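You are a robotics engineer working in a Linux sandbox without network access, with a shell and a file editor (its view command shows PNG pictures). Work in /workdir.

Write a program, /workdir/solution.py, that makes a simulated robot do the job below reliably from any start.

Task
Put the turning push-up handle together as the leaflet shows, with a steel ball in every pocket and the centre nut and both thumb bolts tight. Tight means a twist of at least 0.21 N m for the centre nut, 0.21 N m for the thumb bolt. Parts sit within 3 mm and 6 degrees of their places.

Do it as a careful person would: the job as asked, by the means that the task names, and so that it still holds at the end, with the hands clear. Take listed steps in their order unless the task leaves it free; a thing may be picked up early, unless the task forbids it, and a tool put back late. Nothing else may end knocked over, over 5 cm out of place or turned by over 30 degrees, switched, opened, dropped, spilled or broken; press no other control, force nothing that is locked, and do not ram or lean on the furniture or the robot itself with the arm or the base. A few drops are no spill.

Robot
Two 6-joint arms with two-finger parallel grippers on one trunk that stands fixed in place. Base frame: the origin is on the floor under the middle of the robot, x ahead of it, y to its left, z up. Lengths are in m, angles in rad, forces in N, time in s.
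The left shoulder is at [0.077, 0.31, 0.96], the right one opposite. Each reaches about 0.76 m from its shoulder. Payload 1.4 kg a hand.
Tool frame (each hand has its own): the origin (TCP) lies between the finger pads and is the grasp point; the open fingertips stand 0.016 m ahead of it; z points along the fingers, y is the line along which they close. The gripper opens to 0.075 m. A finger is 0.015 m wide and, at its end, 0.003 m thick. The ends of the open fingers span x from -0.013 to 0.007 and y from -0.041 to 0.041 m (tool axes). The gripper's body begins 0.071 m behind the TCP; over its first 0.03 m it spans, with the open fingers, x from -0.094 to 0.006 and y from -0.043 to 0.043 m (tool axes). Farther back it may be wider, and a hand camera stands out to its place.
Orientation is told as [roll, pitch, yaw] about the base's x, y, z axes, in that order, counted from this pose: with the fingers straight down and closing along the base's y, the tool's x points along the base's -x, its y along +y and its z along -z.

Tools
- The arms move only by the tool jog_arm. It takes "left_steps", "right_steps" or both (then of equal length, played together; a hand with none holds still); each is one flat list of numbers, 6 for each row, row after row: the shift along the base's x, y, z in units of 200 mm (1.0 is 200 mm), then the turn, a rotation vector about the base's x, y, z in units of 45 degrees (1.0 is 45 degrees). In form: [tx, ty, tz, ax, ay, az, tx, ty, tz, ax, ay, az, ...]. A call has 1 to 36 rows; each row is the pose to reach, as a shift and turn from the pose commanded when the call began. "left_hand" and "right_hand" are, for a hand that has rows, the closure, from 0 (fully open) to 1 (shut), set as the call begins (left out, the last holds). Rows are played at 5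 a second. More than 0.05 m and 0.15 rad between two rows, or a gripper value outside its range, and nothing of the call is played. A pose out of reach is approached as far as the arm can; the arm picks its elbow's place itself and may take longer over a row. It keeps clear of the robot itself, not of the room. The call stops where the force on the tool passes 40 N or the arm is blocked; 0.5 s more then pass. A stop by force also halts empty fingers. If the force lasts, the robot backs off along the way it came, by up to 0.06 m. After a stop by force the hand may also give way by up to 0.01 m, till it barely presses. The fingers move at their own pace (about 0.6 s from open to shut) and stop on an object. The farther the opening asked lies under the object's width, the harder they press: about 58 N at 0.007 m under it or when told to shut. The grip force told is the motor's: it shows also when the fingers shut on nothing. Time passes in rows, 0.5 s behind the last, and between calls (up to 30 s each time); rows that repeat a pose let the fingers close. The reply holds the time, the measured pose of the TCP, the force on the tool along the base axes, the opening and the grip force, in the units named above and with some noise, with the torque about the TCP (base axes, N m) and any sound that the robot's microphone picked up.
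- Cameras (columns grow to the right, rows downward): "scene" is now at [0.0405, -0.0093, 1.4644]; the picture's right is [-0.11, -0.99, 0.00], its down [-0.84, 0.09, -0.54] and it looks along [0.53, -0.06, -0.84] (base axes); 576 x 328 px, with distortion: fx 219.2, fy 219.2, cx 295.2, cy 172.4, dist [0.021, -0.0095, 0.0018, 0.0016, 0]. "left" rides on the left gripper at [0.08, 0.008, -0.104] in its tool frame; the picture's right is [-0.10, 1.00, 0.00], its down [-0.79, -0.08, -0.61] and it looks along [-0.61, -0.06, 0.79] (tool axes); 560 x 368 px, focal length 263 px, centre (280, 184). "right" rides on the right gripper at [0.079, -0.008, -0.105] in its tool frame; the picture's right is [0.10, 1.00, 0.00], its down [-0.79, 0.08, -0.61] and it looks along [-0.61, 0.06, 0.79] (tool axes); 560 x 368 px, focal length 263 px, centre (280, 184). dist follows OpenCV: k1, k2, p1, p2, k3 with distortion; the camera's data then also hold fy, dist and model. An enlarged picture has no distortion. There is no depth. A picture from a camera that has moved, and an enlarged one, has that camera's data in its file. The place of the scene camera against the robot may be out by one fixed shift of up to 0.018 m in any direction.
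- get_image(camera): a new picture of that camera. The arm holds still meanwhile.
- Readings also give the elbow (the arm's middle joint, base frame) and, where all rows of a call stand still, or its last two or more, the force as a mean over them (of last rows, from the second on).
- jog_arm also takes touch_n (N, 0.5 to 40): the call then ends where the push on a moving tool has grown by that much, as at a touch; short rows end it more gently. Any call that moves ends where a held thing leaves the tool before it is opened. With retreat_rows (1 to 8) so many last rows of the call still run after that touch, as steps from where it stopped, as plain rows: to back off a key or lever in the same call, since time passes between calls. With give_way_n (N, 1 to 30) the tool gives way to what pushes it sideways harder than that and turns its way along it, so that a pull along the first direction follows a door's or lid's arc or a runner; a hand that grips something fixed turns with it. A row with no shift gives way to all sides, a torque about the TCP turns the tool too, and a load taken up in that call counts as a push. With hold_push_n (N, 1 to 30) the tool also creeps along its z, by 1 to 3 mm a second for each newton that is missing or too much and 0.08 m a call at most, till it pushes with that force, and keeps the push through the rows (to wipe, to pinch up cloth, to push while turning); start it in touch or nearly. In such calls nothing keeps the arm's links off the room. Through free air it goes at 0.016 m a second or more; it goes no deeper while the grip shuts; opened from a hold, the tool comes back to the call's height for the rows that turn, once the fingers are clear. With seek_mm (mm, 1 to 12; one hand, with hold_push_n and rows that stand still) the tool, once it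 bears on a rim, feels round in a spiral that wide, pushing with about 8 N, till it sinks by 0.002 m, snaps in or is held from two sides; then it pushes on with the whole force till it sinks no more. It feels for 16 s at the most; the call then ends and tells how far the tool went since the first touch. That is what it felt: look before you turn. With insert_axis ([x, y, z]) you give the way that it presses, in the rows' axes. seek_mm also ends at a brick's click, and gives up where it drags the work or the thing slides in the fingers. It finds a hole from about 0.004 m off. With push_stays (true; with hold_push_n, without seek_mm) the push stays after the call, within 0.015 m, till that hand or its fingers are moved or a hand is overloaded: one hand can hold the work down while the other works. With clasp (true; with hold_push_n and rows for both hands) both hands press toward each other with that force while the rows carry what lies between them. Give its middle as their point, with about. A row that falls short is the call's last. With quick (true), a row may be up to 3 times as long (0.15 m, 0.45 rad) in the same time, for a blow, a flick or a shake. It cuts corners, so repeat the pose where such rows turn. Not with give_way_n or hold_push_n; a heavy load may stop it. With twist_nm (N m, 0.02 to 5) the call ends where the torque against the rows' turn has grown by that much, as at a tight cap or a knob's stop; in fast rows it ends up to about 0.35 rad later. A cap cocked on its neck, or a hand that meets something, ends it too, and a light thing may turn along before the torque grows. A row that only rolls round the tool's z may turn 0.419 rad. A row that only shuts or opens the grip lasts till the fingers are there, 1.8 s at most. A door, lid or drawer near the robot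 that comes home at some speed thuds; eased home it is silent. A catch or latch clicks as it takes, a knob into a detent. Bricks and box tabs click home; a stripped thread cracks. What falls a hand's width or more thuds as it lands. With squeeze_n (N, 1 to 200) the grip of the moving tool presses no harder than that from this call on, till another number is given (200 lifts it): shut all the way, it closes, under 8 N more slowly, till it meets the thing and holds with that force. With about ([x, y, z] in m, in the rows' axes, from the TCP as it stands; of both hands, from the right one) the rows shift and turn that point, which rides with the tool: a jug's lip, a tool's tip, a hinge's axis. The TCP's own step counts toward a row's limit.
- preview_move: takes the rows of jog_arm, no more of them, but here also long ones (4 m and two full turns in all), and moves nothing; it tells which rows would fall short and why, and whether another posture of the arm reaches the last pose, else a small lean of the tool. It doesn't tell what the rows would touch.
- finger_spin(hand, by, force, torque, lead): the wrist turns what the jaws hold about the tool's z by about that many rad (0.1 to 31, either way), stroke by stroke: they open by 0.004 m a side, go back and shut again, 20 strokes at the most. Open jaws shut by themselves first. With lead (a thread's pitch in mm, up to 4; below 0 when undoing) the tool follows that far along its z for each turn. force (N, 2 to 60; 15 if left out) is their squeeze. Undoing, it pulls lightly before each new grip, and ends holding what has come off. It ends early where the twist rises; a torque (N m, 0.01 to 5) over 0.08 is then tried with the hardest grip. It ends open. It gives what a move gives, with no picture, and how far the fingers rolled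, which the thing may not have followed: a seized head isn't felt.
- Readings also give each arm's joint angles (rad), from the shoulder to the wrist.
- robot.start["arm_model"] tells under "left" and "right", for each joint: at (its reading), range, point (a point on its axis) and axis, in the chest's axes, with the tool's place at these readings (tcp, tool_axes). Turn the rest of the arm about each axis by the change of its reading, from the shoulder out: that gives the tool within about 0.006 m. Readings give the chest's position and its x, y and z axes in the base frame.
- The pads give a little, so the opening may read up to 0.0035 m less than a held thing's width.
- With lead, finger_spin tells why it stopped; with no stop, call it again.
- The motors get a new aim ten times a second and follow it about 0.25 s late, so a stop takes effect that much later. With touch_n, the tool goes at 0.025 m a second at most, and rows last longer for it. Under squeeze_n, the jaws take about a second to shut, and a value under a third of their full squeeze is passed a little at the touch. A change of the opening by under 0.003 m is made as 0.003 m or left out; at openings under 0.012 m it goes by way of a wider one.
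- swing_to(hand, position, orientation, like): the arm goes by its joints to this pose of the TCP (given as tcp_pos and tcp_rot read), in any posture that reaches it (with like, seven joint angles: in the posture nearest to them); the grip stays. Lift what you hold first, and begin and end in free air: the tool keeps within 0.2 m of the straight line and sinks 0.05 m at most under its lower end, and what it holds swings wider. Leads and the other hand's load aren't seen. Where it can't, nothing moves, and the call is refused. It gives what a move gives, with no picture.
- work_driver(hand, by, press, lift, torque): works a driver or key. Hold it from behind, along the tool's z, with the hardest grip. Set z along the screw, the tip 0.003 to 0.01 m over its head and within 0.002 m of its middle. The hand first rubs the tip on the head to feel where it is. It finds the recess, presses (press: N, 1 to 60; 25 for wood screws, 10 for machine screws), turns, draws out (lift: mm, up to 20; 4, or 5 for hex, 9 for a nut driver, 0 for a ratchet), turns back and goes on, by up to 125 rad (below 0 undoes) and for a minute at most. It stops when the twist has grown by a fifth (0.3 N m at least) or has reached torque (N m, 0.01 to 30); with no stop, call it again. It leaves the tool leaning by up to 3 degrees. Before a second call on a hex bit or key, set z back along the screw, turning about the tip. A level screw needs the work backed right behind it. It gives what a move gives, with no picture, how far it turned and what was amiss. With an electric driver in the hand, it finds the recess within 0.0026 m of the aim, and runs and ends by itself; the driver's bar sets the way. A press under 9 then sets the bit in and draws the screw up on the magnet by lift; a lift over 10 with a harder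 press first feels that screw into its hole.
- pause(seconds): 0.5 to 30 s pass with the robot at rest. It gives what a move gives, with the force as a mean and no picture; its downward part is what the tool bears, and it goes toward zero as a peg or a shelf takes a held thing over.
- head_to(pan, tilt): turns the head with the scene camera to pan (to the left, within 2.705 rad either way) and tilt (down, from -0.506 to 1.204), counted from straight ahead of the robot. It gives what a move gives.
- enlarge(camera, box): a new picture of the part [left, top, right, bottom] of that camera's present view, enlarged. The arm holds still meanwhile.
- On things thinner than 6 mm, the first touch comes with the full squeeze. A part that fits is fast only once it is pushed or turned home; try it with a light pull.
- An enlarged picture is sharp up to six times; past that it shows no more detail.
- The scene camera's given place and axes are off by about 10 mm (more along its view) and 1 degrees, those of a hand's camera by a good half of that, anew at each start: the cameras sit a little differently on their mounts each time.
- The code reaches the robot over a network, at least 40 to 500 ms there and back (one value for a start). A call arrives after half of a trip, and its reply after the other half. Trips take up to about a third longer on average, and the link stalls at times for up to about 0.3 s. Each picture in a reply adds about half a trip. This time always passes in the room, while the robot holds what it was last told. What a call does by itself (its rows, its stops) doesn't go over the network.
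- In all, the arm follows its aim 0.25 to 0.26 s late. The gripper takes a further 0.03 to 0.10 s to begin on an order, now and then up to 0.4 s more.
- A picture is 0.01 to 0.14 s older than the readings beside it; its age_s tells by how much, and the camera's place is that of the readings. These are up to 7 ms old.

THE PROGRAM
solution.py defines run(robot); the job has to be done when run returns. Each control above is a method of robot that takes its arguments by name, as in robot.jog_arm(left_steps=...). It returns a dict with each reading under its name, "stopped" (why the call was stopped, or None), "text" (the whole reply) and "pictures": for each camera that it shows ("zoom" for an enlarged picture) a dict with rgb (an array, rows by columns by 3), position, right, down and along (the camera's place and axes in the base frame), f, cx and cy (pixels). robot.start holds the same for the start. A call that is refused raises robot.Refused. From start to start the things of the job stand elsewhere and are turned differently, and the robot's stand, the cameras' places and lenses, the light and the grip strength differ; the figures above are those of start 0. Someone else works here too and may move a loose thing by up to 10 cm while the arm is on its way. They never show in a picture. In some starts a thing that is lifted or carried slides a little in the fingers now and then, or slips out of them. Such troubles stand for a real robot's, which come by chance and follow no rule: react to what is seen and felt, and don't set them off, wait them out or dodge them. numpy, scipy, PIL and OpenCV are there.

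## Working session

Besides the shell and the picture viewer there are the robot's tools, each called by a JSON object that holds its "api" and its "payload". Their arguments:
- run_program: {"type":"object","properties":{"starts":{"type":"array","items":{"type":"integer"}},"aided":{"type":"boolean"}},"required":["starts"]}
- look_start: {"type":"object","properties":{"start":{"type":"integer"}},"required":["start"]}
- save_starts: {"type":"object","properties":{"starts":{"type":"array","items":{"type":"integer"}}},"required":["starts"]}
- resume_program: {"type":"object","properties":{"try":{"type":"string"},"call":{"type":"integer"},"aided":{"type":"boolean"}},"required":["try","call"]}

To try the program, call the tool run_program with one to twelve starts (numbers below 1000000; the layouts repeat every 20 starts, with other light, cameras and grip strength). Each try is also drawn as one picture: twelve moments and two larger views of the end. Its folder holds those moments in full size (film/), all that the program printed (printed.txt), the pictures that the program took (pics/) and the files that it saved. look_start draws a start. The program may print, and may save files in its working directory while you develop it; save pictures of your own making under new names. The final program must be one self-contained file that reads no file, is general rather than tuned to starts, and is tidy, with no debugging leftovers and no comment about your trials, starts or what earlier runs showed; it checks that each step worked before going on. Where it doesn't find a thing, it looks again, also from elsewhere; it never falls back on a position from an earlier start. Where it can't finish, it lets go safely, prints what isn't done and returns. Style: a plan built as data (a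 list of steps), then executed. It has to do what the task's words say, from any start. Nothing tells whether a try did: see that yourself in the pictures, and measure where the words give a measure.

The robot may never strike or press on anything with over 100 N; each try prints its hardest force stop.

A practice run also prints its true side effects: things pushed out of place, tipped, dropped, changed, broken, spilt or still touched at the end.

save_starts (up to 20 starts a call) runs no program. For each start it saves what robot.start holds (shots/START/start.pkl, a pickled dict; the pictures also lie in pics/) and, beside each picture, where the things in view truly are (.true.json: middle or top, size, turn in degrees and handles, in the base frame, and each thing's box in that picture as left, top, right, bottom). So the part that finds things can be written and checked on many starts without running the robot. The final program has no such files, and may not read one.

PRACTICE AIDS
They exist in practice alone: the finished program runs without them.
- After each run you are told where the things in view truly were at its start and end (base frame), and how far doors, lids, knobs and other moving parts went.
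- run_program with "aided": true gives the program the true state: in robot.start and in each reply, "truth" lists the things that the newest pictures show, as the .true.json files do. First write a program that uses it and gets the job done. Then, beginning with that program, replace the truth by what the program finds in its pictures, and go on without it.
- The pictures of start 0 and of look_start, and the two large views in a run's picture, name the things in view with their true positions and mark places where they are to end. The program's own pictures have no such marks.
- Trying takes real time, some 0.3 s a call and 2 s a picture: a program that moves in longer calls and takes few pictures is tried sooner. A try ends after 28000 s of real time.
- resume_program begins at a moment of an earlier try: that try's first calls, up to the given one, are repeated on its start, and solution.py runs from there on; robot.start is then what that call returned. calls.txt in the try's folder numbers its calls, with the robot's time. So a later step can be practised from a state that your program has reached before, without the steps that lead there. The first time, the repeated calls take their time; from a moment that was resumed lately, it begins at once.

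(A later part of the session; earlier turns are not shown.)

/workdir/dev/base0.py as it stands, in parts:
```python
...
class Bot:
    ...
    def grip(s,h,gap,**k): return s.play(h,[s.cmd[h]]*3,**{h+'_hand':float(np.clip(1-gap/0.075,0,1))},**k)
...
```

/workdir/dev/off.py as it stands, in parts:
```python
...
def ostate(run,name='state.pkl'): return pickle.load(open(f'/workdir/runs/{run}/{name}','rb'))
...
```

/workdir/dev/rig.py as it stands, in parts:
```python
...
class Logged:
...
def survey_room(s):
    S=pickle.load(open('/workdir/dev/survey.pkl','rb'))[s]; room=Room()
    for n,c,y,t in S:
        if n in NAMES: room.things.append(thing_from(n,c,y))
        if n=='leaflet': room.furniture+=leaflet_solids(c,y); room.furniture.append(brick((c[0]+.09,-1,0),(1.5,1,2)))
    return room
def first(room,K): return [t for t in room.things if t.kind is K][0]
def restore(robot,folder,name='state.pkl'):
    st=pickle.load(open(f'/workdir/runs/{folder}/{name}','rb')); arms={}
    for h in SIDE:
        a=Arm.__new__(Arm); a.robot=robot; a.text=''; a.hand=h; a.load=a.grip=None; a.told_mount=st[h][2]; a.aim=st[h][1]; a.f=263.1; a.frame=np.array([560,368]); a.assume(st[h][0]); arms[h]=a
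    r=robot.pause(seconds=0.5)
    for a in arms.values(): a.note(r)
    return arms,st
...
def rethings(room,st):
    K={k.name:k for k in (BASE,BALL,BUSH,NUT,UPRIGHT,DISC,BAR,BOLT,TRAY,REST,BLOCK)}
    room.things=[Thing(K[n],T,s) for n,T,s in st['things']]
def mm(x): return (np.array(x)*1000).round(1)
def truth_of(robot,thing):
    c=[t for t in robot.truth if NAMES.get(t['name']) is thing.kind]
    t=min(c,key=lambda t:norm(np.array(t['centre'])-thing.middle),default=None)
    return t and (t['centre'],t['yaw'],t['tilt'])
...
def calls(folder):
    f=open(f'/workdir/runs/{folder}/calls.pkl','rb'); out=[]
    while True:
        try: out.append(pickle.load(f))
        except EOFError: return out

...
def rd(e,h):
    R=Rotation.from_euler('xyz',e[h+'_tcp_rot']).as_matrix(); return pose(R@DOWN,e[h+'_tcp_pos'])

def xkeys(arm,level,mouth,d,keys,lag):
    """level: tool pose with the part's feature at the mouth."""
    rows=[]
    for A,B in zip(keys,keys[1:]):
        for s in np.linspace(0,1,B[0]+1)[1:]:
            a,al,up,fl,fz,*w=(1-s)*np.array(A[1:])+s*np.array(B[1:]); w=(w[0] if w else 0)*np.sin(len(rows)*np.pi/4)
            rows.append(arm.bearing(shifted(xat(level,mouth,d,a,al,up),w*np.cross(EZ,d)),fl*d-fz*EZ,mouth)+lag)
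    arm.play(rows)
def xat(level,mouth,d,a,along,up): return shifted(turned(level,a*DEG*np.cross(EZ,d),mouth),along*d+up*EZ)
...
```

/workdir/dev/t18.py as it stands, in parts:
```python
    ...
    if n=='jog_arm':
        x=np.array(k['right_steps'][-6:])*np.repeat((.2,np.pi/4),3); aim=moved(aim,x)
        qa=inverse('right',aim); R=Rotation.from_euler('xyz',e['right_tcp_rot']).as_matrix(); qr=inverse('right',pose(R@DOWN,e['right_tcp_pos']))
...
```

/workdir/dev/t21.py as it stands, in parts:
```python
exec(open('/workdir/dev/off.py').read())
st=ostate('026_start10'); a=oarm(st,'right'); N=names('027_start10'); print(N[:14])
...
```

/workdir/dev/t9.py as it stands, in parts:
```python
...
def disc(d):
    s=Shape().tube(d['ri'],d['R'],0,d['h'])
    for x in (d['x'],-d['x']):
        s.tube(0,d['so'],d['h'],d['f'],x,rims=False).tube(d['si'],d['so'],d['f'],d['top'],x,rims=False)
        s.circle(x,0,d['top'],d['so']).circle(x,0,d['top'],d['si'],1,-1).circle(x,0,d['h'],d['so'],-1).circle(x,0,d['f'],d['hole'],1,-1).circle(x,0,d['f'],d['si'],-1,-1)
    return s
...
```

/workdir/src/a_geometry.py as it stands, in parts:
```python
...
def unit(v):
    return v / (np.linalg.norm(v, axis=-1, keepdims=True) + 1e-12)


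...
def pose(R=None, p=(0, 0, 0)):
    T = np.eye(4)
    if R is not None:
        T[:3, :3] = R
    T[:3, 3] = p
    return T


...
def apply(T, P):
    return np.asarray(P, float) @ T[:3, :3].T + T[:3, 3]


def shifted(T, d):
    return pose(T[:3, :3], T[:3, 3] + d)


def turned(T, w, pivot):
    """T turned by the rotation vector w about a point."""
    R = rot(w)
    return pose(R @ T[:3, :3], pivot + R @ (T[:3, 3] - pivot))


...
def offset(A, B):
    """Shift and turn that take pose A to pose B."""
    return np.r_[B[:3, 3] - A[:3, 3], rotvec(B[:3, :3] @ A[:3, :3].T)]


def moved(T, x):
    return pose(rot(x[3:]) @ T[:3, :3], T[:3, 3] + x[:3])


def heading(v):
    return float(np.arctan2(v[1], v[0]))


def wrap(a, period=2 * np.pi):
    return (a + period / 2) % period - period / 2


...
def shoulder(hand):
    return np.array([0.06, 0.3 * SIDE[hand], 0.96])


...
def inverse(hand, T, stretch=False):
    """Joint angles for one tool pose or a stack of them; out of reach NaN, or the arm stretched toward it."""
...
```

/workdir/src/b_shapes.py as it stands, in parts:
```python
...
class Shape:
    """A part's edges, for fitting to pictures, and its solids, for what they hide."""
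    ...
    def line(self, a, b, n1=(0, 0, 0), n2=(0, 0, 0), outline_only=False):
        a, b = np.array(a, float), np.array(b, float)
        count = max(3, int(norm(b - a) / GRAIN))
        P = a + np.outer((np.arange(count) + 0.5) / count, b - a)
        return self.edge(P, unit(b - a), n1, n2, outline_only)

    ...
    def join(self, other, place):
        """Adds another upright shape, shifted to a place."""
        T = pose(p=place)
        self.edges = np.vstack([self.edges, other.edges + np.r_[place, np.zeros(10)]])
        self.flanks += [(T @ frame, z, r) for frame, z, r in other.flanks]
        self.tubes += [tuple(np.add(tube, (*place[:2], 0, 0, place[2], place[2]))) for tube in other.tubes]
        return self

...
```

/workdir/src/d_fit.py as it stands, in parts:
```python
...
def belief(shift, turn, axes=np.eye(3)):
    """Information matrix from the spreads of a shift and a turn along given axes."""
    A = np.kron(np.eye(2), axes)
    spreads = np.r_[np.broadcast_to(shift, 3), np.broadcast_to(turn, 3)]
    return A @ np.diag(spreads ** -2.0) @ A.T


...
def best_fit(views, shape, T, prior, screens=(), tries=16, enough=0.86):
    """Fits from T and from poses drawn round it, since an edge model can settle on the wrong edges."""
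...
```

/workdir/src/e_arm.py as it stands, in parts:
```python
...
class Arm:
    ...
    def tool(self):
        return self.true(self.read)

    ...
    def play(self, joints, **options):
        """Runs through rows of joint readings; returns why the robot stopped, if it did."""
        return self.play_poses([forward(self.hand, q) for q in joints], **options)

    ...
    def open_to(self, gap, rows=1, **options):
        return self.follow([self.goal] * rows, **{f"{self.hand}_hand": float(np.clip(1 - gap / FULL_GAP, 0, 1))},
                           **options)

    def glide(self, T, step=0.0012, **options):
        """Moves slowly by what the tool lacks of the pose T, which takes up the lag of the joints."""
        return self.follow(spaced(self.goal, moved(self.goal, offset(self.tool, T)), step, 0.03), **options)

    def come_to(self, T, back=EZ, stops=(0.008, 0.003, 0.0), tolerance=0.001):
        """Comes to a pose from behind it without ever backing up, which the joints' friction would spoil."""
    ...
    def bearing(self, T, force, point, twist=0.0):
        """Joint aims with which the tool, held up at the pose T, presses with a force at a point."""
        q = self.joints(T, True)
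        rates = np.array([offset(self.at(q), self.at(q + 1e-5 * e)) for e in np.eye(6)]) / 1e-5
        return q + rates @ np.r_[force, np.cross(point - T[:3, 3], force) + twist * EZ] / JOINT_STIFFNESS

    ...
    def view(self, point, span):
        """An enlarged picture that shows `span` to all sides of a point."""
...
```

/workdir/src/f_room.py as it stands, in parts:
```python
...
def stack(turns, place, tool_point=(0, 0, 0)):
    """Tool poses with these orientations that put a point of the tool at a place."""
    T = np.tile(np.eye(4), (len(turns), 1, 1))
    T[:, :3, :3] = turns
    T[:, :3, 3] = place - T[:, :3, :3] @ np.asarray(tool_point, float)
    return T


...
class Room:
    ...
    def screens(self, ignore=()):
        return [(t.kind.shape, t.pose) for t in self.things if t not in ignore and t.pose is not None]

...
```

```bash
cd /workdir; cat > solution.py <<'E'
exec(open('/workdir/dev/rig.py').read())
def run(robot):
    robot=Logged(robot); room=survey_room(10)
    arms,st=restore(robot,'026_start10'); rethings(room,st)
    arm=arms['right']; arm.line(shifted(arm.goal,.03*EZ)); q0=inverse('right',arm.aim)
    Q=lambda: inverse('right',arm.read)
    s=np.array([.15,.15,.15,.4,.4,.4])*DEG
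    print('steps')
    for k in list(range(1,7))+list(range(5,-7,-1))+list(range(-5,1)):
        arm.play([q0+k*s]*2); print(k,((Q()-q0)/DEG).round(2),((q0+k*s-Q())/DEG).round(2),arm.force)
    print('dither')
    for amp in (2,4,6):
      for per in (1,2):
        for side in (1,-1):
            arm.play([q0+side*8*s]*3+[q0]*2); a=Q()
            arm.play([q0+amp*s*(-1)**(i//per)*min(1,(16-i)/10) for i in range(16)]+[q0]); print(amp,per,side,((a-q0)/DEG).round(2),((Q()-q0)/DEG).round(2))
E
```

```text
(no output)
```

{"api": "resume_program", "payload": {"try": "026_start10", "call": 507, "aided": true}}

```text
start 10: the program crashed; ended at 979 s after 44 calls; force stops 0; side effects: push grip is still touched; picture: runs/030_start10/film.png
truly, at the start (base frame, m): handle base middle [0.48, -0.025, 0.767], turned -90.0 degrees; steel ball middle [0.29, 0.172, 0.748], turned 173.0 degrees; steel ball middle [0.336, 0.04, 0.748], turned 17.0 degrees; steel ball middle [0.391, 0.312, 0.748], turned 170.0 degrees; steel ball middle [0.477, 0.204, 0.748], turned -116.0 degrees; steel ball middle [0.346, 0.172, 0.756], turned -14.0 degrees; steel ball middle [0.305, -0.012, 0.748], turned 50.0 degrees; bronze bush middle [0.494, 0.101, 0.753], turned -49.0 degrees; turning disc middle [0.377, -0.262, 0.753], turned 4.0 degrees; grip bar middle [0.653, -0.262, 0.756], turned 82.0 degrees; upright middle [0.344, 0.285, 0.77], turned -175.0 degrees; upright middle [0.48, 0.252, 0.77], turned 96.0 degrees; centre nut middle [0.332, -0.107, 0.748], turned 3.0 degrees; thumb bolt middle [0.607, -0.155, 0.749], turned 20.0 degrees; thumb bolt middle [0.552, -0.341, 0.749], turned -86.0 degrees; leaflet middle [0.654, 0.115, 0.882], turned -90.0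 degrees
truly, at the end (base frame, m): handle base middle [0.483, -0.022, 0.767], turned -92.0 degrees; turning disc middle [0.484, -0.021, 0.781], turned 32.0 degrees; grip bar middle [0.477, -0.025, 0.897], turned 32.0 degrees; upright middle [0.531, 0.007, 0.816], turned 151.0 degrees; upright middle [0.437, -0.049, 0.815], turned 131.0 degrees; centre nut middle [0.483, -0.022, 0.786], turned 36.0 degrees; thumb bolt middle [0.607, -0.155, 0.749], turned 20.0 degrees; thumb bolt middle [0.552, -0.341, 0.749], turned -86.0 degrees; leaflet middle [0.654, 0.115, 0.882], turned -90.0 degrees; pencil middle [0.37, 0.7, 0.964], turned -100.0 degrees
72 -0.12  0.55 -2.87 -3.18 -2.31] [-0.18 -0.78 -1.45  0.47  0.78 -0.09] [-0.1  0.3 -1.3]
-5 [-0.77 -0.09  0.46 -2.64 -2.53 -2.24] [ 0.02 -0.66 -1.21  0.64  0.53  0.24] [-0.4  0.3 -1.8]
-4 [-0.59 -0.04  0.42 -2.36 -2.43 -1.98] [-0.01 -0.56 -1.02  0.76  0.83  0.38] [-1.7 -1.4 -0.4]
-3 [-0.48  0.12  0.25 -1.79 -2.29 -1.43] [ 0.03 -0.57 -0.7   0.59  1.09  0.23] [-1.3 -1.   0. ]
-2 [-0.67  0.17  0.38 -1.39 -1.38 -1.12] [ 0.37 -0.47 -0.68  0.59  0.58  0.32] [-1.7 -1.1 -2.4]
-1 [-0.38  0.11  0.58 -1.   -1.12 -0.7 ] [ 0.23 -0.26 -0.73  0.6   0.72  0.3 ] [-1.4 -1.  -1.4]
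0 [-0.23  0.39  0.84 -0.67 -0.83 -0.48] [ 0.23 -0.39 -0.84  0.67  0.83  0.48] [1.1 1.2 0. ]
dither
2 1 1 [ 0.08  1.33  0.8  -0.01 -0.41 -0.02] [-0.04  0.94  0.91 -0.46 -0.84 -0.14]
2 1 -1 [-0.1   0.03  0.98 -0.72 -1.03 -0.38] [-0.17  0.45  0.97 -0.45 -0.63 -0.2 ]
2 2 1 [ 0.22  1.54  0.5   0.12 -0.3  -0.14] [-0.21  0.67  1.15 -0.57 -0.5  -0.14]
2 2 -1 [-0.39 -0.04  0.83 -0.76 -0.71 -0.47] [-0.    0.61  1.1  -0.4  -0.74 -0.27]
4 1 1 [-0.13  0.52  1.46 -0.42 -0.43  0.04] [-0.04  0.51  1.25 -0.48 -0.79 -0.13]
4 1 -1 [-0.26  0.06  0.81 -0.47 -0.91 -0.4 ] [-0.12  0.69  0.94 -0.38 -0.55 -0.21]
4 2 1 [ 0.16  1.22  0.66  0.31 -0.56 -0.09] [-0.04  0.88  0.33 -0.06 -0.79 -0.22]
4 2 -1 [-0.23  0.23  0.5  -0.46 -0.94 -0.41] [-0.12  0.62  1.21 -0.96 -0.89 -0.24]
Traceback (most recent call last):
  File "solution.py", line 16, in run
    arm.play([q0+amp*s*(-1)**(i//per)*min(1,(16-i)/10) for i in range(16)]+[q0]); print(amp,per,side,((a-q0)/DEG).round(2),((Q()-q0)/DEG).round(2))
    ~~~~~~~~^^^^^^^^^^^^^^^^^^^^^^^^^^^^^^^^^^^^^^^^^^^^^^^^^^^^^^^^^^^^^^^^^^^^
  File "/workdir/src/e_arm.py", line 67, in play
    return self.play_poses([forward(self.hand, q) for q in joints], **options)
           ~~~~~~~~~~~~~~~^^^^^^^^^^^^^^^^^^^^^^^^^^^^^^^^^^^^^^^^^^^^^^^^^^^^
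  File "/workdir/src/e_arm.py", line 73, in play_poses
    reply = self.robot.jog_arm(**{f"{self.hand}_steps": np.ravel(steps).round(6).tolist()}, **options)
  File "<string>", line 15, in call
Refused: row 2 steps farther than a row can; nothing moved
```

```bash
cd /workdir; cut -c1-150 runs/030_start10/printed.txt | head -27
```

```text
steps
1 [ 0.08  1.05  1.15 -0.27 -0.52  0.24] [ 0.07 -0.9  -1.    0.67  0.92  0.16] [-0.4 -0.6 -1. ]
2 [ 0.14  1.04  1.14  0.25 -0.    0.47] [ 0.16 -0.74 -0.84  0.55  0.8   0.33] [-0.7 -0.6 -0.3]
3 [0.22 1.04 1.18 0.5  0.51 0.84] [ 0.23 -0.59 -0.73  0.7   0.69  0.36] [ 0.1  0.5 -0.4]
4 [0.37 1.01 1.4  0.87 0.79 1.3 ] [ 0.23 -0.41 -0.8   0.73  0.81  0.3 ] [ 0.4  0.7 -0.5]
5 [0.6  1.15 1.41 1.43 0.92 1.59] [ 0.15 -0.4  -0.66  0.57  1.08  0.41] [-0.6 -1.4 -0.8]
6 [0.78 1.27 1.62 1.98 1.3  2.03] [ 0.12 -0.37 -0.72  0.42  1.1   0.37] [-1.1 -0.8 -1. ]
5 [0.64 1.37 1.42 1.92 1.28 2.  ] [ 0.11 -0.62 -0.67  0.08  0.72 -0.  ] [ 1.4 -0.4 -1.4]
4 [0.59 1.29 1.49 1.69 0.99 1.79] [ 0.01 -0.69 -0.89 -0.09  0.61 -0.19] [ 0.4 -1.4 -1.7]
3 [0.43 1.35 1.36 0.85 0.83 1.35] [ 0.02 -0.9  -0.91  0.35  0.37 -0.15] [ 0.4 -0.1 -1.7]
2 [0.28 1.26 1.   0.77 0.37 0.98] [ 0.02 -0.96 -0.7   0.03  0.43 -0.18] [-0.9 -0.9 -1.7]
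1 [0.08 1.24 0.92 0.43 0.04 0.41] [ 0.07 -1.09 -0.77 -0.03  0.36 -0.01] [ 0.6  0.8 -0.4]
0 [ 0.01  1.16  0.93  0.21 -0.54 -0.07] [-0.01 -1.16 -0.93 -0.21  0.54  0.07] [ 1.  -0.8 -1.4]
-1 [-0.02  0.74  0.95 -0.56 -0.89 -0.49] [-0.13 -0.89 -1.1   0.16  0.49  0.09] [-5.  -3.  -2.8]
-2 [-0.26  0.48  0.85 -1.17 -1.49 -0.93] [-0.04 -0.78 -1.15  0.37  0.69  0.13] [3.9 2.1 0. ]
-3 [-0.39  0.31  0.78 -1.63 -1.69 -1.31] [-0.06 -0.76 -1.23  0.43  0.49  0.11] [-1.  -0.4 -0.9]
-4 [-0.48  0.22  0.45 -1.99 -2.28 -1.63] [-0.12 -0.82 -1.05  0.39  0.68  0.03] [ 1.   0.8 -0.5]
-5 [-0.66  0.11  0.43 -2.51 -2.54 -2.06] [-0.09 -0.86 -1.18  0.51  0.54  0.06] [ 1.6 -0.2 -0.8]
-6 [-0.72 -0.12  0.55 -2.87 -3.18 -2.31] [-0.18 -0.78 -1.45  0.47  0.78 -0.09] [-0.1  0.3 -1.3]
-5 [-0.77 -0.09  0.46 -2.64 -2.53 -2.24] [ 0.02 -0.66 -1.21  0.64  0.53  0.24] [-0.4  0.3 -1.8]
-4 [-0.59 -0.04  0.42 -2.36 -2.43 -1.98] [-0.01 -0.56 -1.02  0.76  0.83  0.38] [-1.7 -1.4 -0.4]
-3 [-0.48  0.12  0.25 -1.79 -2.29 -1.43] [ 0.03 -0.57 -0.7   0.59  1.09  0.23] [-1.3 -1.   0. ]
-2 [-0.67  0.17  0.38 -1.39 -1.38 -1.12] [ 0.37 -0.47 -0.68  0.59  0.58  0.32] [-1.7 -1.1 -2.4]
-1 [-0.38  0.11  0.58 -1.   -1.12 -0.7 ] [ 0.23 -0.26 -0.73  0.6   0.72  0.3 ] [-1.4 -1.  -1.4]
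0 [-0.23  0.39  0.84 -0.67 -0.83 -0.48] [ 0.23 -0.39 -0.84  0.67  0.83  0.48] [1.1 1.2 0. ]
dither
2 1 1 [ 0.08  1.33  0.8  -0.01 -0.41 -0.02] [-0.04  0.94  0.91 -0.46 -0.84 -0.14]
```

```bash
cd /workdir; cat > dev/t22.py <<'E'
exec(open('/workdir/dev/off.py').read())
C=calls('030_start10'); st=ostate('026_start10'); aim=st['right'][1]
for n,k,e in C[1:]:
    if n!='jog_arm': continue
    aim=moved(aim,np.array(k['right_steps'][-6:])*np.repeat((.2,np.pi/4),3))
    q=np.array(e['right_joint angles'])[[0,1,3,4,5,6]] if 'right_joint angles' in e else None
    r=rd(e,'right'); d=offset(aim,r); R=rz(-heading(r[:3,3]-shoulder('right')))
    print(len(k['right_steps'])//6,mm(R@d[:3]),(R@d[3:]/DEG).round(2),q)
E
python3 dev/t22.py
```

```text
2 [ -3.8  -2.6 -15.8] [-0.54  1.64 -0.84] [0.564 0.609 1.363 0.651 1.52  0.079]
2 [ -2.6  -3.1 -12.5] [-0.69  1.25 -0.67] [0.567 0.609 1.36  0.66  1.515 0.068]
2 [ -2.3  -3.4 -10.4] [-0.51  1.07 -0.84] [0.567 0.609 1.36  0.67  1.504 0.063]
2 [-1.1 -3.7 -8.3] [-0.42  0.66 -0.88] [0.569 0.609 1.36  0.675 1.497 0.058]
2 [-1.1 -4.1 -7.1] [-0.56  0.52 -0.88] [0.571 0.609 1.363 0.681 1.491 0.049]
2 [-1.1 -4.1 -6.5] [-0.75  0.55 -1.01] [0.574 0.611 1.363 0.691 1.487 0.042]
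2 [-2.1 -3.9 -6.8] [-0.79  0.74 -0.95] [0.578 0.614 1.365 0.703 1.482 0.035]
2 [-3.4 -2.9 -8.9] [-0.6   1.22 -0.44] [0.576 0.614 1.365 0.698 1.484 0.037]
2 [ -5.2  -1.8 -10.9] [-0.58  1.67 -0.12] [0.576 0.614 1.363 0.698 1.487 0.04 ]
2 [ -3.7  -1.3 -12.3] [-0.35  1.46 -0.07] [0.572 0.614 1.365 0.681 1.491 0.047]
2 [ -4.   -1.4 -12.1] [-0.41  1.63 -0.07] [0.569 0.614 1.356 0.681 1.497 0.052]
2 [ -4.6  -1.5 -13.7] [-0.27  1.9  -0.24] [0.567 0.613 1.354 0.674 1.504 0.065]
2 [ -6.   -1.3 -15.5] [-0.37  2.31 -0.32] [0.565 0.613 1.354 0.67  1.515 0.072]
2 [ -5.   -0.1 -13.8] [-0.33  1.85 -0.2 ] [0.564 0.604 1.354 0.656 1.52  0.08 ]
2 [ -4.2  -1.4 -13. ] [-0.48  1.58 -0.43] [0.56  0.6   1.353 0.648 1.529 0.087]
2 [ -4.3  -0.7 -13.2] [-0.32  1.57 -0.3 ] [0.559 0.597 1.353 0.637 1.534 0.094]
2 [ -3.6  -0.8 -12.8] [-0.53  1.49 -0.28] [0.557 0.597 1.346 0.634 1.546 0.101]
2 [ -3.6  -0.7 -13.8] [-0.39  1.54 -0.26] [0.553 0.595 1.344 0.625 1.55  0.108]
2 [ -4.9  -0.6 -14.9] [-0.67  1.76 -0.19] [0.553 0.59  1.346 0.62  1.562 0.112]
2 [ -3.1  -1.5 -12. ] [-0.29  1.23 -0.51] [0.552 0.59  1.346 0.621 1.548 0.11 ]
2 [-1.8 -2.  -9.8] [-0.47  0.84 -0.76] [0.555 0.592 1.346 0.627 1.548 0.106]
2 [-1.1 -3.2 -8.3] [-0.78  0.7  -0.81] [0.557 0.593 1.342 0.635 1.545 0.096]
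2 [-0.9 -4.7 -7.2] [-0.31  0.58 -0.94] [0.555 0.593 1.347 0.642 1.531 0.091]
2 [-1.  -3.9 -5.7] [-0.44  0.42 -0.87] [0.559 0.593 1.347 0.649 1.525 0.084]
2 [-1.4 -4.  -7.3] [-0.45  0.59 -1.07] [0.562 0.599 1.353 0.654 1.52  0.079]
5 [ -4.7  -0.3 -15.9] [-0.29  2.13 -0.15] [0.567 0.613 1.356 0.665 1.511 0.072]
17 [ -3.   -2.6 -12.7] [-0.62  1.42 -0.58] [0.564 0.607 1.354 0.66  1.518 0.073]
5 [-1.5 -3.6 -5.1] [-0.68  0.33 -0.96] [0.564 0.592 1.358 0.653 1.522 0.077]
17 [-2.9 -3.1 -8.9] [-0.41  0.99 -0.67] [0.562 0.599 1.356 0.66  1.517 0.075]
5 [ -4.    1.2 -16.1] [-0.13  2.17 -0.06] [0.569 0.618 1.349 0.667 1.51  0.073]
17 [ -3.5  -3.1 -11.6] [-0.33  1.27 -0.58] [0.562 0.604 1.358 0.658 1.513 0.075]
5 [-0.6 -5.1 -3.5] [-0.36  0.06 -1.16] [0.559 0.592 1.353 0.654 1.517 0.079]
17 [ -3.9  -1.9 -11.1] [-0.47  1.34 -0.61] [0.564 0.602 1.356 0.661 1.517 0.075]
5 [ -5.4  -2.3 -12.3] [-0.35  1.56 -0.32] [0.562 0.6   1.363 0.661 1.513 0.072]
17 [ -4.1  -2.4 -11. ] [-0.58  1.3  -0.55] [0.564 0.6   1.36  0.66  1.518 0.073]
5 [-1.7 -4.6 -4.7] [-0.57  0.43 -1.07] [0.56  0.592 1.354 0.656 1.522 0.079]
17 [ -3.3  -2.4 -10.8] [-0.33  1.27 -0.58] [0.564 0.602 1.356 0.66  1.515 0.075]
5 [ -5.2  -0.  -14.6] [-0.38  2.2  -0.2 ] [0.567 0.613 1.351 0.672 1.515 0.072]
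17 [-1.9 -2.5 -9.4] [-0.54  1.18 -0.64] [0.564 0.607 1.346 0.665 1.518 0.075]
5 [-0.6 -4.4 -4.4] [-0.58  0.32 -1.07] [0.56  0.595 1.347 0.658 1.522 0.079]
17 [ -2.1  -3.4 -11. ] [-0.62  0.9  -0.78] [0.562 0.604 1.358 0.651 1.52  0.075]
5 [ -5.    0.2 -16.2] [-0.23  2.18 -0.23] [0.567 0.614 1.354 0.667 1.511 0.073]
```

```bash
cd /workdir; cat > solution.py <<'E'
exec(open('/workdir/dev/rig.py').read())
def run(robot):
    robot=Logged(robot); room=survey_room(10)
    arms,st=restore(robot,'026_start10'); rethings(room,st); base=first(room,BASE); disc=first(room,DISC); bar=first(room,BAR)
    ups=[t for t in room.things if t.kind is UPRIGHT]
    arm=arms['right']; arm.load,arm.grip,tg=bar,st['grip'],st['tg']
    pair=Shape().join(UPRIGHT.shape,(SOCKET_X,0,0)).join(UPRIGHT.shape,(-SOCKET_X,0,0)); P=[shifted(disc.pose,SOCKET_FLOOR*EZ)]
    def held():
        v=arm.view(apply(arm.held,(-.03,0,0)) if (arm.grip[0,0]<0) else apply(arm.held,(.03,0,0)),.06); T=arm.held
        f=best_fit([v],BAR.shape,T,belief(.002,[.15,.07,.02],T[:3,:3]),tries=30)
        g=inv(v.tool)@f.pose; arm.grip=g; bar.pose=arm.held
    X,Y=tg[:3,0],tg[:3,1]; X=X*np.sign(X[0]); Y=np.cross(EZ,X)
    def measure():
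        vs=[]; hover=shifted(tg,.03*EZ)@inv(arm.grip)
        for dx,dy,dz in ((0.01,.037,0.01),(0,-.028,0)):
            arm.line(shifted(hover,dx*X+dy*Y+dz*EZ)); v=arm.view(disc.middle+.06*EZ,.07); v.screens.append((BAR.shape,v.tool@arm.grip)); vs.append(v)
        f=best_fit(vs,pair,P[0],belief([.003,.003,.002],[.003,.003,.02]),room.screens(ups+[bar]),enough=.75); print('  pair',round(f.quality,2),f.count,f.pose[:3,3],heading(f.pose[:3,0])/DEG)
        arm.line(hover); held()
        return pose(rz(wrap(heading(f.pose[:3,0])-heading(tg[:3,0]),np.pi))@tg[:3,:3],f.pose[:3,3]+(SPIGOT_TOP+BAR_HALF)*EZ)
    def state(top):
        arm.view(bar.middle,.06); m=apply(arm.held,(0,0,-BAR_HALF*np.sign(arm.held[2,2])))-top[:3,3]+BAR_HALF*EZ
        return f"{mm(np.array([X,Y,EZ])@m)} z{truth_of(robot,bar)[0][2]} {[t['tilt'] for t in robot.truth if t['name']=='upright']}"
    arm.open_to(0,3,squeeze_n=200); top=measure()
    for a,fl,fz in ((12,1.,.7),(20,1.5,1.),(6,1.,.7)):
      K=[(0,a,.002,.004,0,0),(6,a,.002,-.001,0,fz),(14,a,-.001,-.002,-fl,fz),(12,0,-.001,-.004,-.6*fl,fz+.5),(10,0,0,-.006,.4,2.5)]
      for e,yaw in (((0,0),0),((.0012,0),0),((-.0012,0),0),((0,.001),1.),((0,-.001),-1.)):
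        top2=turned(shifted(top,e[0]*X+e[1]*Y),yaw*DEG*EZ,top[:3,3]); mouth=top2[:3,3]-BAR_HALF*EZ; level=top2@inv(arm.grip); d=Y
        arm.line(shifted(level,.02*EZ),.005); arm.glide(shifted(level,.008*EZ)); lag0=arm.lag()
        arm.line(xat(level,mouth,d,a,K[0][2],.02),.005); arm.come_to(xat(level,mouth,d,*K[0][1:4]),tolerance=.0006); lag=arm.lag(); out=[state(top)]
        for A,B in zip(K,K[1:]):
            rows=[]
            for s in np.linspace(0,1,B[0]+1)[1:]:
                t,al,up,f1,f2=(1-s)*np.array(A[1:])+s*np.array(B[1:]); rows.append(arm.bearing(xat(level,mouth,d,t,al,up),f1*d-f2*EZ,mouth)+lag0+(lag-lag0)*t/a)
            arm.play(rows); out.append(state(top))
        print(a,e,yaw,' | '.join(out),((lag-lag0)/DEG).round(1))
        xkeys(arm,level,mouth,d,[K[-1],(8,0,0,-.006,0,-.5),(12,0,0,.016,0,-1)],lag0); held()
E
```

```text
(no output)
```

{"api": "resume_program", "payload": {"try": "026_start10", "call": 507, "aided": true}}

```text
start 10: the program ran to its end; ended at 1330 s after 274 calls; force stops 0; side effects: push grip is still touched; picture: runs/031_start10/film.png
truly, at the start (base frame, m): handle base middle [0.48, -0.025, 0.767], turned -90.0 degrees; steel ball middle [0.29, 0.172, 0.748], turned 173.0 degrees; steel ball middle [0.336, 0.04, 0.748], turned 17.0 degrees; steel ball middle [0.391, 0.312, 0.748], turned 170.0 degrees; steel ball middle [0.477, 0.204, 0.748], turned -116.0 degrees; steel ball middle [0.346, 0.172, 0.756], turned -14.0 degrees; steel ball middle [0.305, -0.012, 0.748], turned 50.0 degrees; bronze bush middle [0.494, 0.101, 0.753], turned -49.0 degrees; turning disc middle [0.377, -0.262, 0.753], turned 4.0 degrees; grip bar middle [0.653, -0.262, 0.756], turned 82.0 degrees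; upright middle [0.344, 0.285, 0.77], turned -175.0 degrees; upright middle [0.48, 0.252, 0.77], turned 96.0 degrees; centre nut middle [0.332, -0.107, 0.748], turned 3.0 degrees; thumb bolt middle [0.607, -0.155, 0.749], turned 20.0 degrees; thumb bolt middle [0.552, -0.341, 0.749], turned -86.0 degrees; leaflet middle [0.654, 0.115, 0.882], turned -90.0 degrees
truly, at the end (base frame, m): handle base middle [0.484, -0.022, 0.767], turned -92.0 degrees; turning disc middle [0.485, -0.021, 0.781], turned 32.0 degrees; grip bar middle [0.488, -0.02, 0.868], turned 30.0 degrees; upright middle [0.532, 0.008, 0.815], turned 149.0 degrees; upright middle [0.438, -0.05, 0.815], turned 140.0 degrees; centre nut middle [0.484, -0.022, 0.786], turned 36.0 degrees; thumb bolt middle [0.607, -0.155, 0.749], turned 20.0 degrees; thumb bolt middle [0.552, -0.341, 0.749], turned -86.0 degrees; leaflet middle [0.654, 0.115, 0.882], turned -90.0 degrees; pencil middle [0.37, 0.7, 0.964], turned -100.0 degrees
3.3  3.5] z0.856 [0, 0] | [-1.5  3.8 -0.7] z0.852 [0, 0] | [ 0.3 -4.1 -0.3] z0.853 [1, 5] | [ 1.1 -3.8  1.4] z0.855 [0, 6] | [-0.6  2.6  0.1] z0.854 [0, 2] [ 0.1  1.  -0.9  0.8 -0.4 -0.1]
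12 (0, -0.001) -1.0 [-0.5  1.5  1.5] z0.854 [0, 0] | [-1.1  1.2  0.1] z0.853 [0, 0] | [-1.  -6.7  0.2] z0.853 [6, 6] | [ 2.3 -6.   1.6] z0.855 [0, 7] | [ 1.8 -1.2  0.2] z0.854 [0, 5] [ 0.   0.  -0.4  0.5 -0.2  0.1]
20 (0, 0) 0 [-0.5  1.9  2.9] z0.855 [0, 0] | [-1.1  2.4 -1.3] z0.851 [0, 0] | [ 0.5 -4.  -0.8] z0.852 [2, 0] | [ 0.1 -3.8 -4.4] z0.849 [2, 0] | [-1.   1.  -5.6] z0.848 [0, 0] [ 0.   0.7 -0.8  1.2 -0.4 -0.2]
20 (0.0012, 0) 0 [1.3 1.5 0.4] z0.853 [1, 0] | [-1.6  1.9 -1.4] z0.851 [0, 1] | [-1.1 -3.5 -1.1] z0.851 [1, 1] | [ 3.4 -5.2 -0.4] z0.854 [7, 8] | [ 1.2  1.8 -2.5] z0.851 [2, 3] [-0.1 -0.3 -0.   0.7 -0.3 -0.1]
20 (-0.0012, 0) 0 [-2.1  2.3  1.7] z0.854 [0, 0] | [-2.4  2.2 -0.8] z0.852 [0, 1] | [-2.4 -4.2 -0.4] z0.852 [2, 2] | [ 0.5 -4.4  1.3] z0.855 [0, 5] | [-0.9  3.3  0.3] z0.854 [2, 0] [-0.1  0.3 -0.1  0.5 -0.4  0.3]
20 (0, 0.001) 1.0 [-0.4  2.3  2.3] z0.854 [0, 0] | [-1.6  3.6 -1.2] z0.851 [0, 0] | [-1.4 -3.3 -1. ] z0.851 [1, 0] | [-0.8 -3.5 -5.2] z0.848 [1, 0] | [-0.4  0.3 -5.7] z0.848 [0, 0] [ 0.2 -0.2 -0.3  0.8 -0.2 -0.4]
20 (0, -0.001) -1.0 [-0.7  1.3  2.3] z0.854 [0, 0] | [-1.6  1.8 -0.5] z0.852 [0, 0] | [-1.6 -5.1 -0.6] z0.852 [4, 0] | [ 0.1 -4.6 -4.2] z0.849 [3, 0] | [-0.9 -0.3 -5.5] z0.848 [1, 0] [ 0.1  0.  -0.4  1.  -0.1  0.3]
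6 (0, 0) 0 [-1.6  2.   1.4] z0.854 [0, 0] | [-0.7  1.9  0.5] z0.853 [0, 0] | [-0.1 -4.2  0.8] z0.854 [2, 3] | [ 2.5 -3.7  2. ] z0.855 [0, 5] | [2.1 1.  0.1] z0.854 [0, 3] [ 0.1  0.1 -0.6  0.7 -0.3 -0.2]
6 (0.0012, 0) 0 [-0.8  1.9  1.8] z0.854 [0, 0] | [0.4 0.8 0.4] z0.853 [1, 0] | [ 0.9 -4.9  0.6] z0.854 [3, 4] | [ 2.8 -4.2  0.7] z0.854 [0, 3] | [ 3.4 -0.6 -0.4] z0.853 [1, 3] [-0.   0.6 -0.1  0.3 -0.2 -0. ]
6 (-0.0012, 0) 0 [-1.9  1.6  3.3] z0.856 [0, 0] | [-1.   2.1  2. ] z0.855 [0, 2] | [-0.  -3.9  2.3] z0.855 [0, 4] | [ 2.4 -3.9  2.3] z0.856 [0, 5] | [2.1 1.3 0.6] z0.854 [0, 4] [ 0.1 -0.2  0.1  0.6 -0.3 -0.2]
6 (0, 0.001) 1.0 [-1.5  2.9  3.6] z0.856 [0, 0] | [0.7 3.6 0.4] z0.853 [0, 0] | [ 1.6 -2.7  0.7] z0.854 [1, 4] | [ 4.1 -3.   2.6] z0.856 [0, 5] | [0.5 3.6 0.4] z0.854 [0, 0] [-0.   1.  -0.9  1.   0.2 -0.2]
6 (0, -0.001) -1.0 [-1.4  1.1  2.5] z0.855 [0, 0] | [-0.8  1.1  1.3] z0.854 [0, 1] | [ 0.9 -5.3  1.1] z0.854 [0, 1] | [ 3.2 -4.1 -0.2] z0.853 [0, 3] | [ 3.9 -0.5 -0.8] z0.853 [1, 4] [-0.1 -0.2  0.4  0.2 -0.2 -0.1]
```

```bash
cd /workdir; head -7 runs/031_start10/printed.txt
```

```text
  pair 0.68 226 [ 0.4855 -0.02    0.7835] 30.94535309045369
12 (0, 0) 0 [-0.8  2.   3.6] z0.856 [0, 0] | [-1.5  0.9 -0.5] z0.852 [0, 0] | [-0.8 -5.  -0.5] z0.853 [2, 4] | [ 1.2 -4.1  0.1] z0.854 [3, 5] | [-0.4  2.4 -2.7] z0.851 [0, 1] [-0.   0.3  0.1 -0.1  0.   0.2]
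12 (0.0012, 0) 0 [0.3 2.8 2.2] z0.855 [0, 0] | [-0.1  2.2  0.3] z0.853 [0, 0] | [ 2.  -4.2  0.6] z0.854 [4, 2] | [ 5.2 -3.7  0.3] z0.854 [6, 6] | [ 3.7  1.3 -0.7] z0.853 [4, 4] [ 0.2  0.7 -0.5  0.8 -0.4  0. ]
12 (-0.0012, 0) 0 [-2.  2.  4.] z0.857 [0, 0] | [-1.9  2.2 -0.8] z0.853 [0, 0] | [-1.2 -4.5 -0.3] z0.853 [2, 4] | [ 0.6 -1.5  0.2] z0.854 [1, 4] | [-1.2  2.7 -1.3] z0.853 [0, 1] [-0.2  0.5 -0.4  0.4  0.   0.1]
12 (0, 0.001) 1.0 [-1.3  3.3  3.5] z0.856 [0, 0] | [-1.5  3.8 -0.7] z0.852 [0, 0] | [ 0.3 -4.1 -0.3] z0.853 [1, 5] | [ 1.1 -3.8  1.4] z0.855 [0, 6] | [-0.6  2.6  0.1] z0.854 [0, 2] [ 0.1  1.  -0.9  0.8 -0.4 -0.1]
12 (0, -0.001) -1.0 [-0.5  1.5  1.5] z0.854 [0, 0] | [-1.1  1.2  0.1] z0.853 [0, 0] | [-1.  -6.7  0.2] z0.853 [6, 6] | [ 2.3 -6.   1.6] z0.855 [0, 7] | [ 1.8 -1.2  0.2] z0.854 [0, 5] [ 0.   0.  -0.4  0.5 -0.2  0.1]
20 (0, 0) 0 [-0.5  1.9  2.9] z0.855 [0, 0] | [-1.1  2.4 -1.3] z0.851 [0, 0] | [ 0.5 -4.  -0.8] z0.852 [2, 0] | [ 0.1 -3.8 -4.4] z0.849 [2, 0] | [-1.   1.  -5.6] z0.848 [0, 0] [ 0.   0.7 -0.8  1.2 -0.4 -0.2]
```

```bash
cd /workdir; python3 - <<'E'
s=open('solution.py').read()
s=s.replace("for a,fl,fz in ((12,1.,.7),(20,1.5,1.),(6,1.,.7)):","for a,fl,fz in ((22,2.,3.),(22,1.,3.),(27,1.2,2.)):")
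s=s.replace("K=[(0,a,.002,.004,0,0),(6,a,.002,-.001,0,fz),(14,a,-.001,-.002,-fl,fz),(12,0,-.001,-.004,-.6*fl,fz+.5),(10,0,0,-.006,.4,2.5)]","K=[(0,a,.003,.004,0,0),(10,a,.003,-.001,0,fz),(14,a,-.001,-.002,-fl,fz),(12,0,-.001,-.005,-.5*fl,fz),(8,0,0,-.006,.3,3)]")
s=s.replace("lag0+(lag-lag0)*t/a","lag").replace("((.0012,0),0),((-.0012,0),0)","((.0015,0),0),((-.0018,0),0)").replace(",((lag-lag0)/DEG).round(1))",")")
open('solution.py','w').write(s)
E
```

```text
(no output)
```

{"api": "resume_program", "payload": {"try": "026_start10", "call": 507, "aided": true}}

```text
start 10: the program ran to its end; ended at 1342 s after 276 calls; force stops 0; side effects: push grip is still touched; picture: runs/032_start10/film.png
truly, at the start (base frame, m): handle base middle [0.48, -0.025, 0.767], turned -90.0 degrees; steel ball middle [0.29, 0.172, 0.748], turned 173.0 degrees; steel ball middle [0.336, 0.04, 0.748], turned 17.0 degrees; steel ball middle [0.391, 0.312, 0.748], turned 170.0 degrees; steel ball middle [0.477, 0.204, 0.748], turned -116.0 degrees; steel ball middle [0.346, 0.172, 0.756], turned -14.0 degrees; steel ball middle [0.305, -0.012, 0.748], turned 50.0 degrees; bronze bush middle [0.494, 0.101, 0.753], turned -49.0 degrees; turning disc middle [0.377, -0.262, 0.753], turned 4.0 degrees; grip bar middle [0.653, -0.262, 0.756], turned 82.0 degrees; upright middle [0.344, 0.285, 0.77], turned -175.0 degrees; upright middle [0.48, 0.252, 0.77], turned 96.0 degrees; centre nut middle [0.332, -0.107, 0.748], turned 3.0 degrees; thumb bolt middle [0.607, -0.155, 0.749], turned 20.0 degrees; thumb bolt middle [0.552, -0.341, 0.749], turned -86.0 degrees; leaflet middle [0.654, 0.115, 0.882], turned -90.0 degrees
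truly, at the end (base frame, m): handle base middle [0.484, -0.022, 0.767], turned -92.0 degrees; turning disc middle [0.485, -0.021, 0.781], turned 32.0 degrees; grip bar middle [0.487, -0.018, 0.868], turned 31.0 degrees; upright middle [0.532, 0.007, 0.815], turned 143.0 degrees; upright middle [0.438, -0.051, 0.815], turned 143.0 degrees; centre nut middle [0.484, -0.022, 0.786], turned 36.0 degrees; thumb bolt middle [0.607, -0.155, 0.749], turned 20.0 degrees; leaflet middle [0.654, 0.115, 0.882], turned -90.0 degrees; pencil middle [0.37, 0.7, 0.964], turned -100.0 degrees
2] z0.854 [0, 0] | [-1.   2.8 -2.8] z0.851 [0, 0] | [ 0.5 -2.2 -1.9] z0.851 [2, 2] | [  0.4 -11.4  -1.6] z0.853 [17, 15] | [ 1.4 -8.1 -1.2] z0.853 [15, 13]
22 (-0.0018, 0) 0 [-2.7  2.5  0.7] z0.853 [0, 1] | [-3.2  5.9 -0.9] z0.853 [0, 0] | [-3.2 -5.5 -1.6] z0.852 [2, 7] | [ -1.2 -10.9  -1.7] z0.853 [12, 15] | [-1.4 -1.  -1. ] z0.853 [3, 8]
22 (0, 0.001) 1.0 [-0.9  3.9  2.5] z0.855 [0, 0] | [-2.   4.2 -2.9] z0.851 [0, 0] | [-2.1 -1.7 -2.2] z0.851 [1, 0] | [-0.7 -4.1 -5.5] z0.849 [0, 2] | [-0.2  0.  -6. ] z0.848 [1, 1]
22 (0, -0.001) -1.0 [-0.9  2.3  1.9] z0.855 [0, 0] | [-2.1  2.1 -2.2] z0.851 [0, 0] | [-2.4 -5.6 -2. ] z0.852 [5, 5] | [  0.1 -12.2  -2. ] z0.853 [16, 15] | [-0.4 -3.6 -2. ] z0.853 [8, 9]
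22 (0, 0) 0 [-1.1  2.8  3.4] z0.856 [0, 0] | [-2.2  4.2 -2.8] z0.851 [0, 0] | [-1.3 -1.2 -2.6] z0.851 [1, 3] | [ 3.4 -6.  -0.4] z0.854 [10, 10] | [ 4.2 -0.8  0.1] z0.854 [7, 8]
22 (0.0015, 0) 0 [0.5 3.2 2.8] z0.855 [0, 0] | [-2.3  2.8 -3. ] z0.851 [0, 0] | [-1.6 -0.7 -2.5] z0.851 [0, 1] | [ 1.4 -3.3 -2.8] z0.851 [1, 5] | [ 1.4 -0.1 -3. ] z0.851 [1, 4]
22 (-0.0018, 0) 0 [-2.9  2.9  1.7] z0.854 [0, 0] | [-2.3  3.7 -1.8] z0.852 [0, 0] | [-2.8 -1.8 -2.3] z0.851 [1, 2] | [-0.9 -5.  -1.4] z0.853 [4, 6] | [-0.8  0.1 -1.7] z0.853 [0, 3]
22 (0, 0.001) 1.0 [-0.8  3.7  2.1] z0.854 [0, 0] | [-2.7  5.4 -2.3] z0.851 [1, 0] | [-2.9 -0.8 -2.4] z0.851 [1, 3] | [-0.2 -1.5 -1.9] z0.852 [0, 5] | [ 0.   3.2 -2.5] z0.852 [2, 3]
22 (0, -0.001) -1.0 [-0.9  1.9  1.4] z0.854 [0, 0] | [-2.4  2.9 -2.5] z0.851 [0, 0] | [-2.2 -1.6 -2.1] z0.851 [0, 2] | [ 1.3 -2.9 -2.5] z0.852 [2, 5] | [ 1.1  0.  -2.6] z0.851 [1, 3]
27 (0, 0) 0 [-0.1  2.9  2.5] z0.854 [0, 0] | [-2.4  3.5 -2.4] z0.85 [0, 0] | [-1.7 -4.7 -1.8] z0.85 [8, 6] | [ 2.4 -4.3 -0.5] z0.853 [4, 9] | [ 0.5  1.6 -2.4] z0.852 [0, 5]
27 (0.0015, 0) 0 [-0.1  3.   1.5] z0.852 [0, 0] | [ 1.4  3.2 -1.4] z0.85 [1, 2] | [ 2.5 -2.5 -0.3] z0.851 [5, 4] | [ 7.8 -6.9  1.5] z0.854 [10, 12] | [ 4.9 -1.1 -1.1] z0.852 [6, 8]
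27 (-0.0018, 0) 0 [-2.3  3.3  3.2] z0.852 [0, 0] | [-1.   4.3 -0.2] z0.85 [0, 0] | [-0.7 -4.   0.1] z0.85 [8, 5] | [ 4.1 -8.8  3. ] z0.854 [15, 13] | [ 3.8 -4.9  2.7] z0.855 [13, 12]
27 (0, 0.001) 1.0 [0.9 4.2 4.5] z0.852 [0, 0] | [0.4 4.3 3.1] z0.852 [0, 0] | [1.  0.7 3. ] z0.852 [1, 0] | [ 5.7 -4.5  5.4] z0.855 [8, 0] | [ 5.3 -1.1  4.5] z0.855 [7, 0]
27 (0, -0.001) -1.0 [-0.4  1.4  3.4] z0.853 [0, 0] | [ 0.5  3.2 -0.1] z0.85 [0, 0] | [ 0.9 -0.4  0.3] z0.85 [1, 1] | [ 2.7 -6.4  0.6] z0.852 [4, 8] | [ 2.3 -0.3 -0.1] z0.852 [2, 4]
```

```bash
cd /workdir; head -6 runs/032_start10/printed.txt
```

```text
  pair 0.73 226 [ 0.4852 -0.0202  0.7839] 30.864497988848683
22 (0, 0) 0 [-0.   4.1  2.1] z0.855 [0, 0] | [-2.   4.4 -2.8] z0.851 [0, 0] | [-2.4 -1.6 -2.5] z0.851 [1, 2] | [ -0.8 -10.9  -1.4] z0.853 [16, 15] | [-0.2 -6.2 -0.9] z0.854 [14, 12]
22 (0.0015, 0) 0 [-0.1  3.1  1.2] z0.854 [0, 0] | [-1.   2.8 -2.8] z0.851 [0, 0] | [ 0.5 -2.2 -1.9] z0.851 [2, 2] | [  0.4 -11.4  -1.6] z0.853 [17, 15] | [ 1.4 -8.1 -1.2] z0.853 [15, 13]
22 (-0.0018, 0) 0 [-2.7  2.5  0.7] z0.853 [0, 1] | [-3.2  5.9 -0.9] z0.853 [0, 0] | [-3.2 -5.5 -1.6] z0.852 [2, 7] | [ -1.2 -10.9  -1.7] z0.853 [12, 15] | [-1.4 -1.  -1. ] z0.853 [3, 8]
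22 (0, 0.001) 1.0 [-0.9  3.9  2.5] z0.855 [0, 0] | [-2.   4.2 -2.9] z0.851 [0, 0] | [-2.1 -1.7 -2.2] z0.851 [1, 0] | [-0.7 -4.1 -5.5] z0.849 [0, 2] | [-0.2  0.  -6. ] z0.848 [1, 1]
22 (0, -0.001) -1.0 [-0.9  2.3  1.9] z0.855 [0, 0] | [-2.1  2.1 -2.2] z0.851 [0, 0] | [-2.4 -5.6 -2. ] z0.852 [5, 5] | [  0.1 -12.2  -2. ] z0.853 [16, 15] | [-0.4 -3.6 -2. ] z0.853 [8, 9]
```

```bash
cd /workdir; cat > solution.py <<'E'
exec(open('/workdir/dev/rig.py').read())
def run(robot):
    robot=Logged(robot); room=survey_room(10)
    arms,st=restore(robot,'026_start10'); rethings(room,st); base=first(room,BASE); disc=first(room,DISC); bar=first(room,BAR)
    ups=[t for t in room.things if t.kind is UPRIGHT]
    arm=arms['right']; arm.load,arm.grip,tg=bar,st['grip'],st['tg']
    pair=Shape().join(UPRIGHT.shape,(SOCKET_X,0,0)).join(UPRIGHT.shape,(-SOCKET_X,0,0)); P=[shifted(disc.pose,SOCKET_FLOOR*EZ)]
    def held():
        v=arm.view(apply(arm.held,(-.03,0,0)) if (arm.grip[0,0]<0) else apply(arm.held,(.03,0,0)),.06); T=arm.held
        f=best_fit([v],BAR.shape,T,belief(.002,[.15,.07,.02],T[:3,:3]),tries=30)
        g=inv(v.tool)@f.pose; arm.grip=g; bar.pose=arm.held
    X,Y=tg[:3,0],tg[:3,1]; X=X*np.sign(X[0]); Y=np.cross(EZ,X)
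    def measure():
        vs=[]; hover=shifted(tg,.03*EZ)@inv(arm.grip)
        for dx,dy,dz in ((0.01,.037,0.01),(0,-.028,0)):
            arm.line(shifted(hover,dx*X+dy*Y+dz*EZ)); v=arm.view(disc.middle+.06*EZ,.07); v.screens.append((BAR.shape,v.tool@arm.grip)); vs.append(v)
        f=best_fit(vs,pair,P[0],belief([.003,.003,.002],[.003,.003,.02]),room.screens(ups+[bar]),enough=.75); print('  pair',round(f.quality,2),f.count,f.pose[:3,3],heading(f.pose[:3,0])/DEG)
        arm.line(hover); held()
        return pose(rz(wrap(heading(f.pose[:3,0])-heading(tg[:3,0]),np.pi))@tg[:3,:3],f.pose[:3,3]+(SPIGOT_TOP+BAR_HALF)*EZ)
    arm.open_to(0,5,squeeze_n=8); print('gap',arm.gap)
    g=np.arange(-30,31)*1e-4; G=np.stack(np.meshgrid(g,g,indexing='ij'),-1)
    for trial in range(3):
        top=measure(); level=top@inv(arm.grip); mouth=top[:3,3]
        where=lambda: arm.held[:3,3]-mouth
        across=np.cross(EZ,unit((mouth-shoulder(arm.hand))*(1,1,0)))
        arm.line(shifted(level,.016*EZ),.005); arm.come_to(shifted(level,.003*EZ),tolerance=.0006); lag=arm.lag()
        odds=(1+(G**2).sum(-1)/.0014**2)**-2.5; bias=np.zeros(3); rise=.009; floor=None; half=False
        def at(p,f=0): return arm.bearing(shifted(level,p),-f*EZ,mouth)+lag
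        for peck in range(25):
            i=np.unravel_index(ndimage.gaussian_filter(odds,4).argmax(),odds.shape); want=np.r_[G[i],0]; up=None
            z0=-.003*half
            if peck:
                arm.play([at(want+bias+z0*EZ)]+[at(want+bias+(z0+rise)*EZ-.003*across)]*2+[at(want+bias+(z0+rise)*EZ)]); up=where()[2]-z; rise+=.7*(.0025-up)
            arm.play([at(want+bias+(z0+h)*EZ) for h in (.004,.002,.001,0)][(0 if peck else 1):]+[at(want+bias+z0*EZ,f) for f in (.5,1,1.5,2,2)])
            p=where(); z=p[2]; bias[:2]+=.6*(want-p)[:2]
            arm.view(bar.middle,.06); print(trial,peck,'want',mm([X@want,Y@want]),'got',mm([X@p,Y@p,p[2]]),'yaw',round(offset(level,arm.tool)[5]/DEG,2),'up',up and mm(up),truth_of(robot,bar),[t['tilt'] for t in robot.truth if t['name']=='upright'])
            if z<-.005: break
            if z<-.002 and not half: half=True; odds=(1+((G-p[:2])**2).sum(-1)/.0014**2)**-2.5
            odds*=1-.9*np.exp(-(((G-p[:2])**2).sum(-1)/.00055**2)**2)
        arm.play([at(bias+h*EZ) for h in np.linspace(-.003,.025,14)]); held()
E
```

```text
(no output)
```

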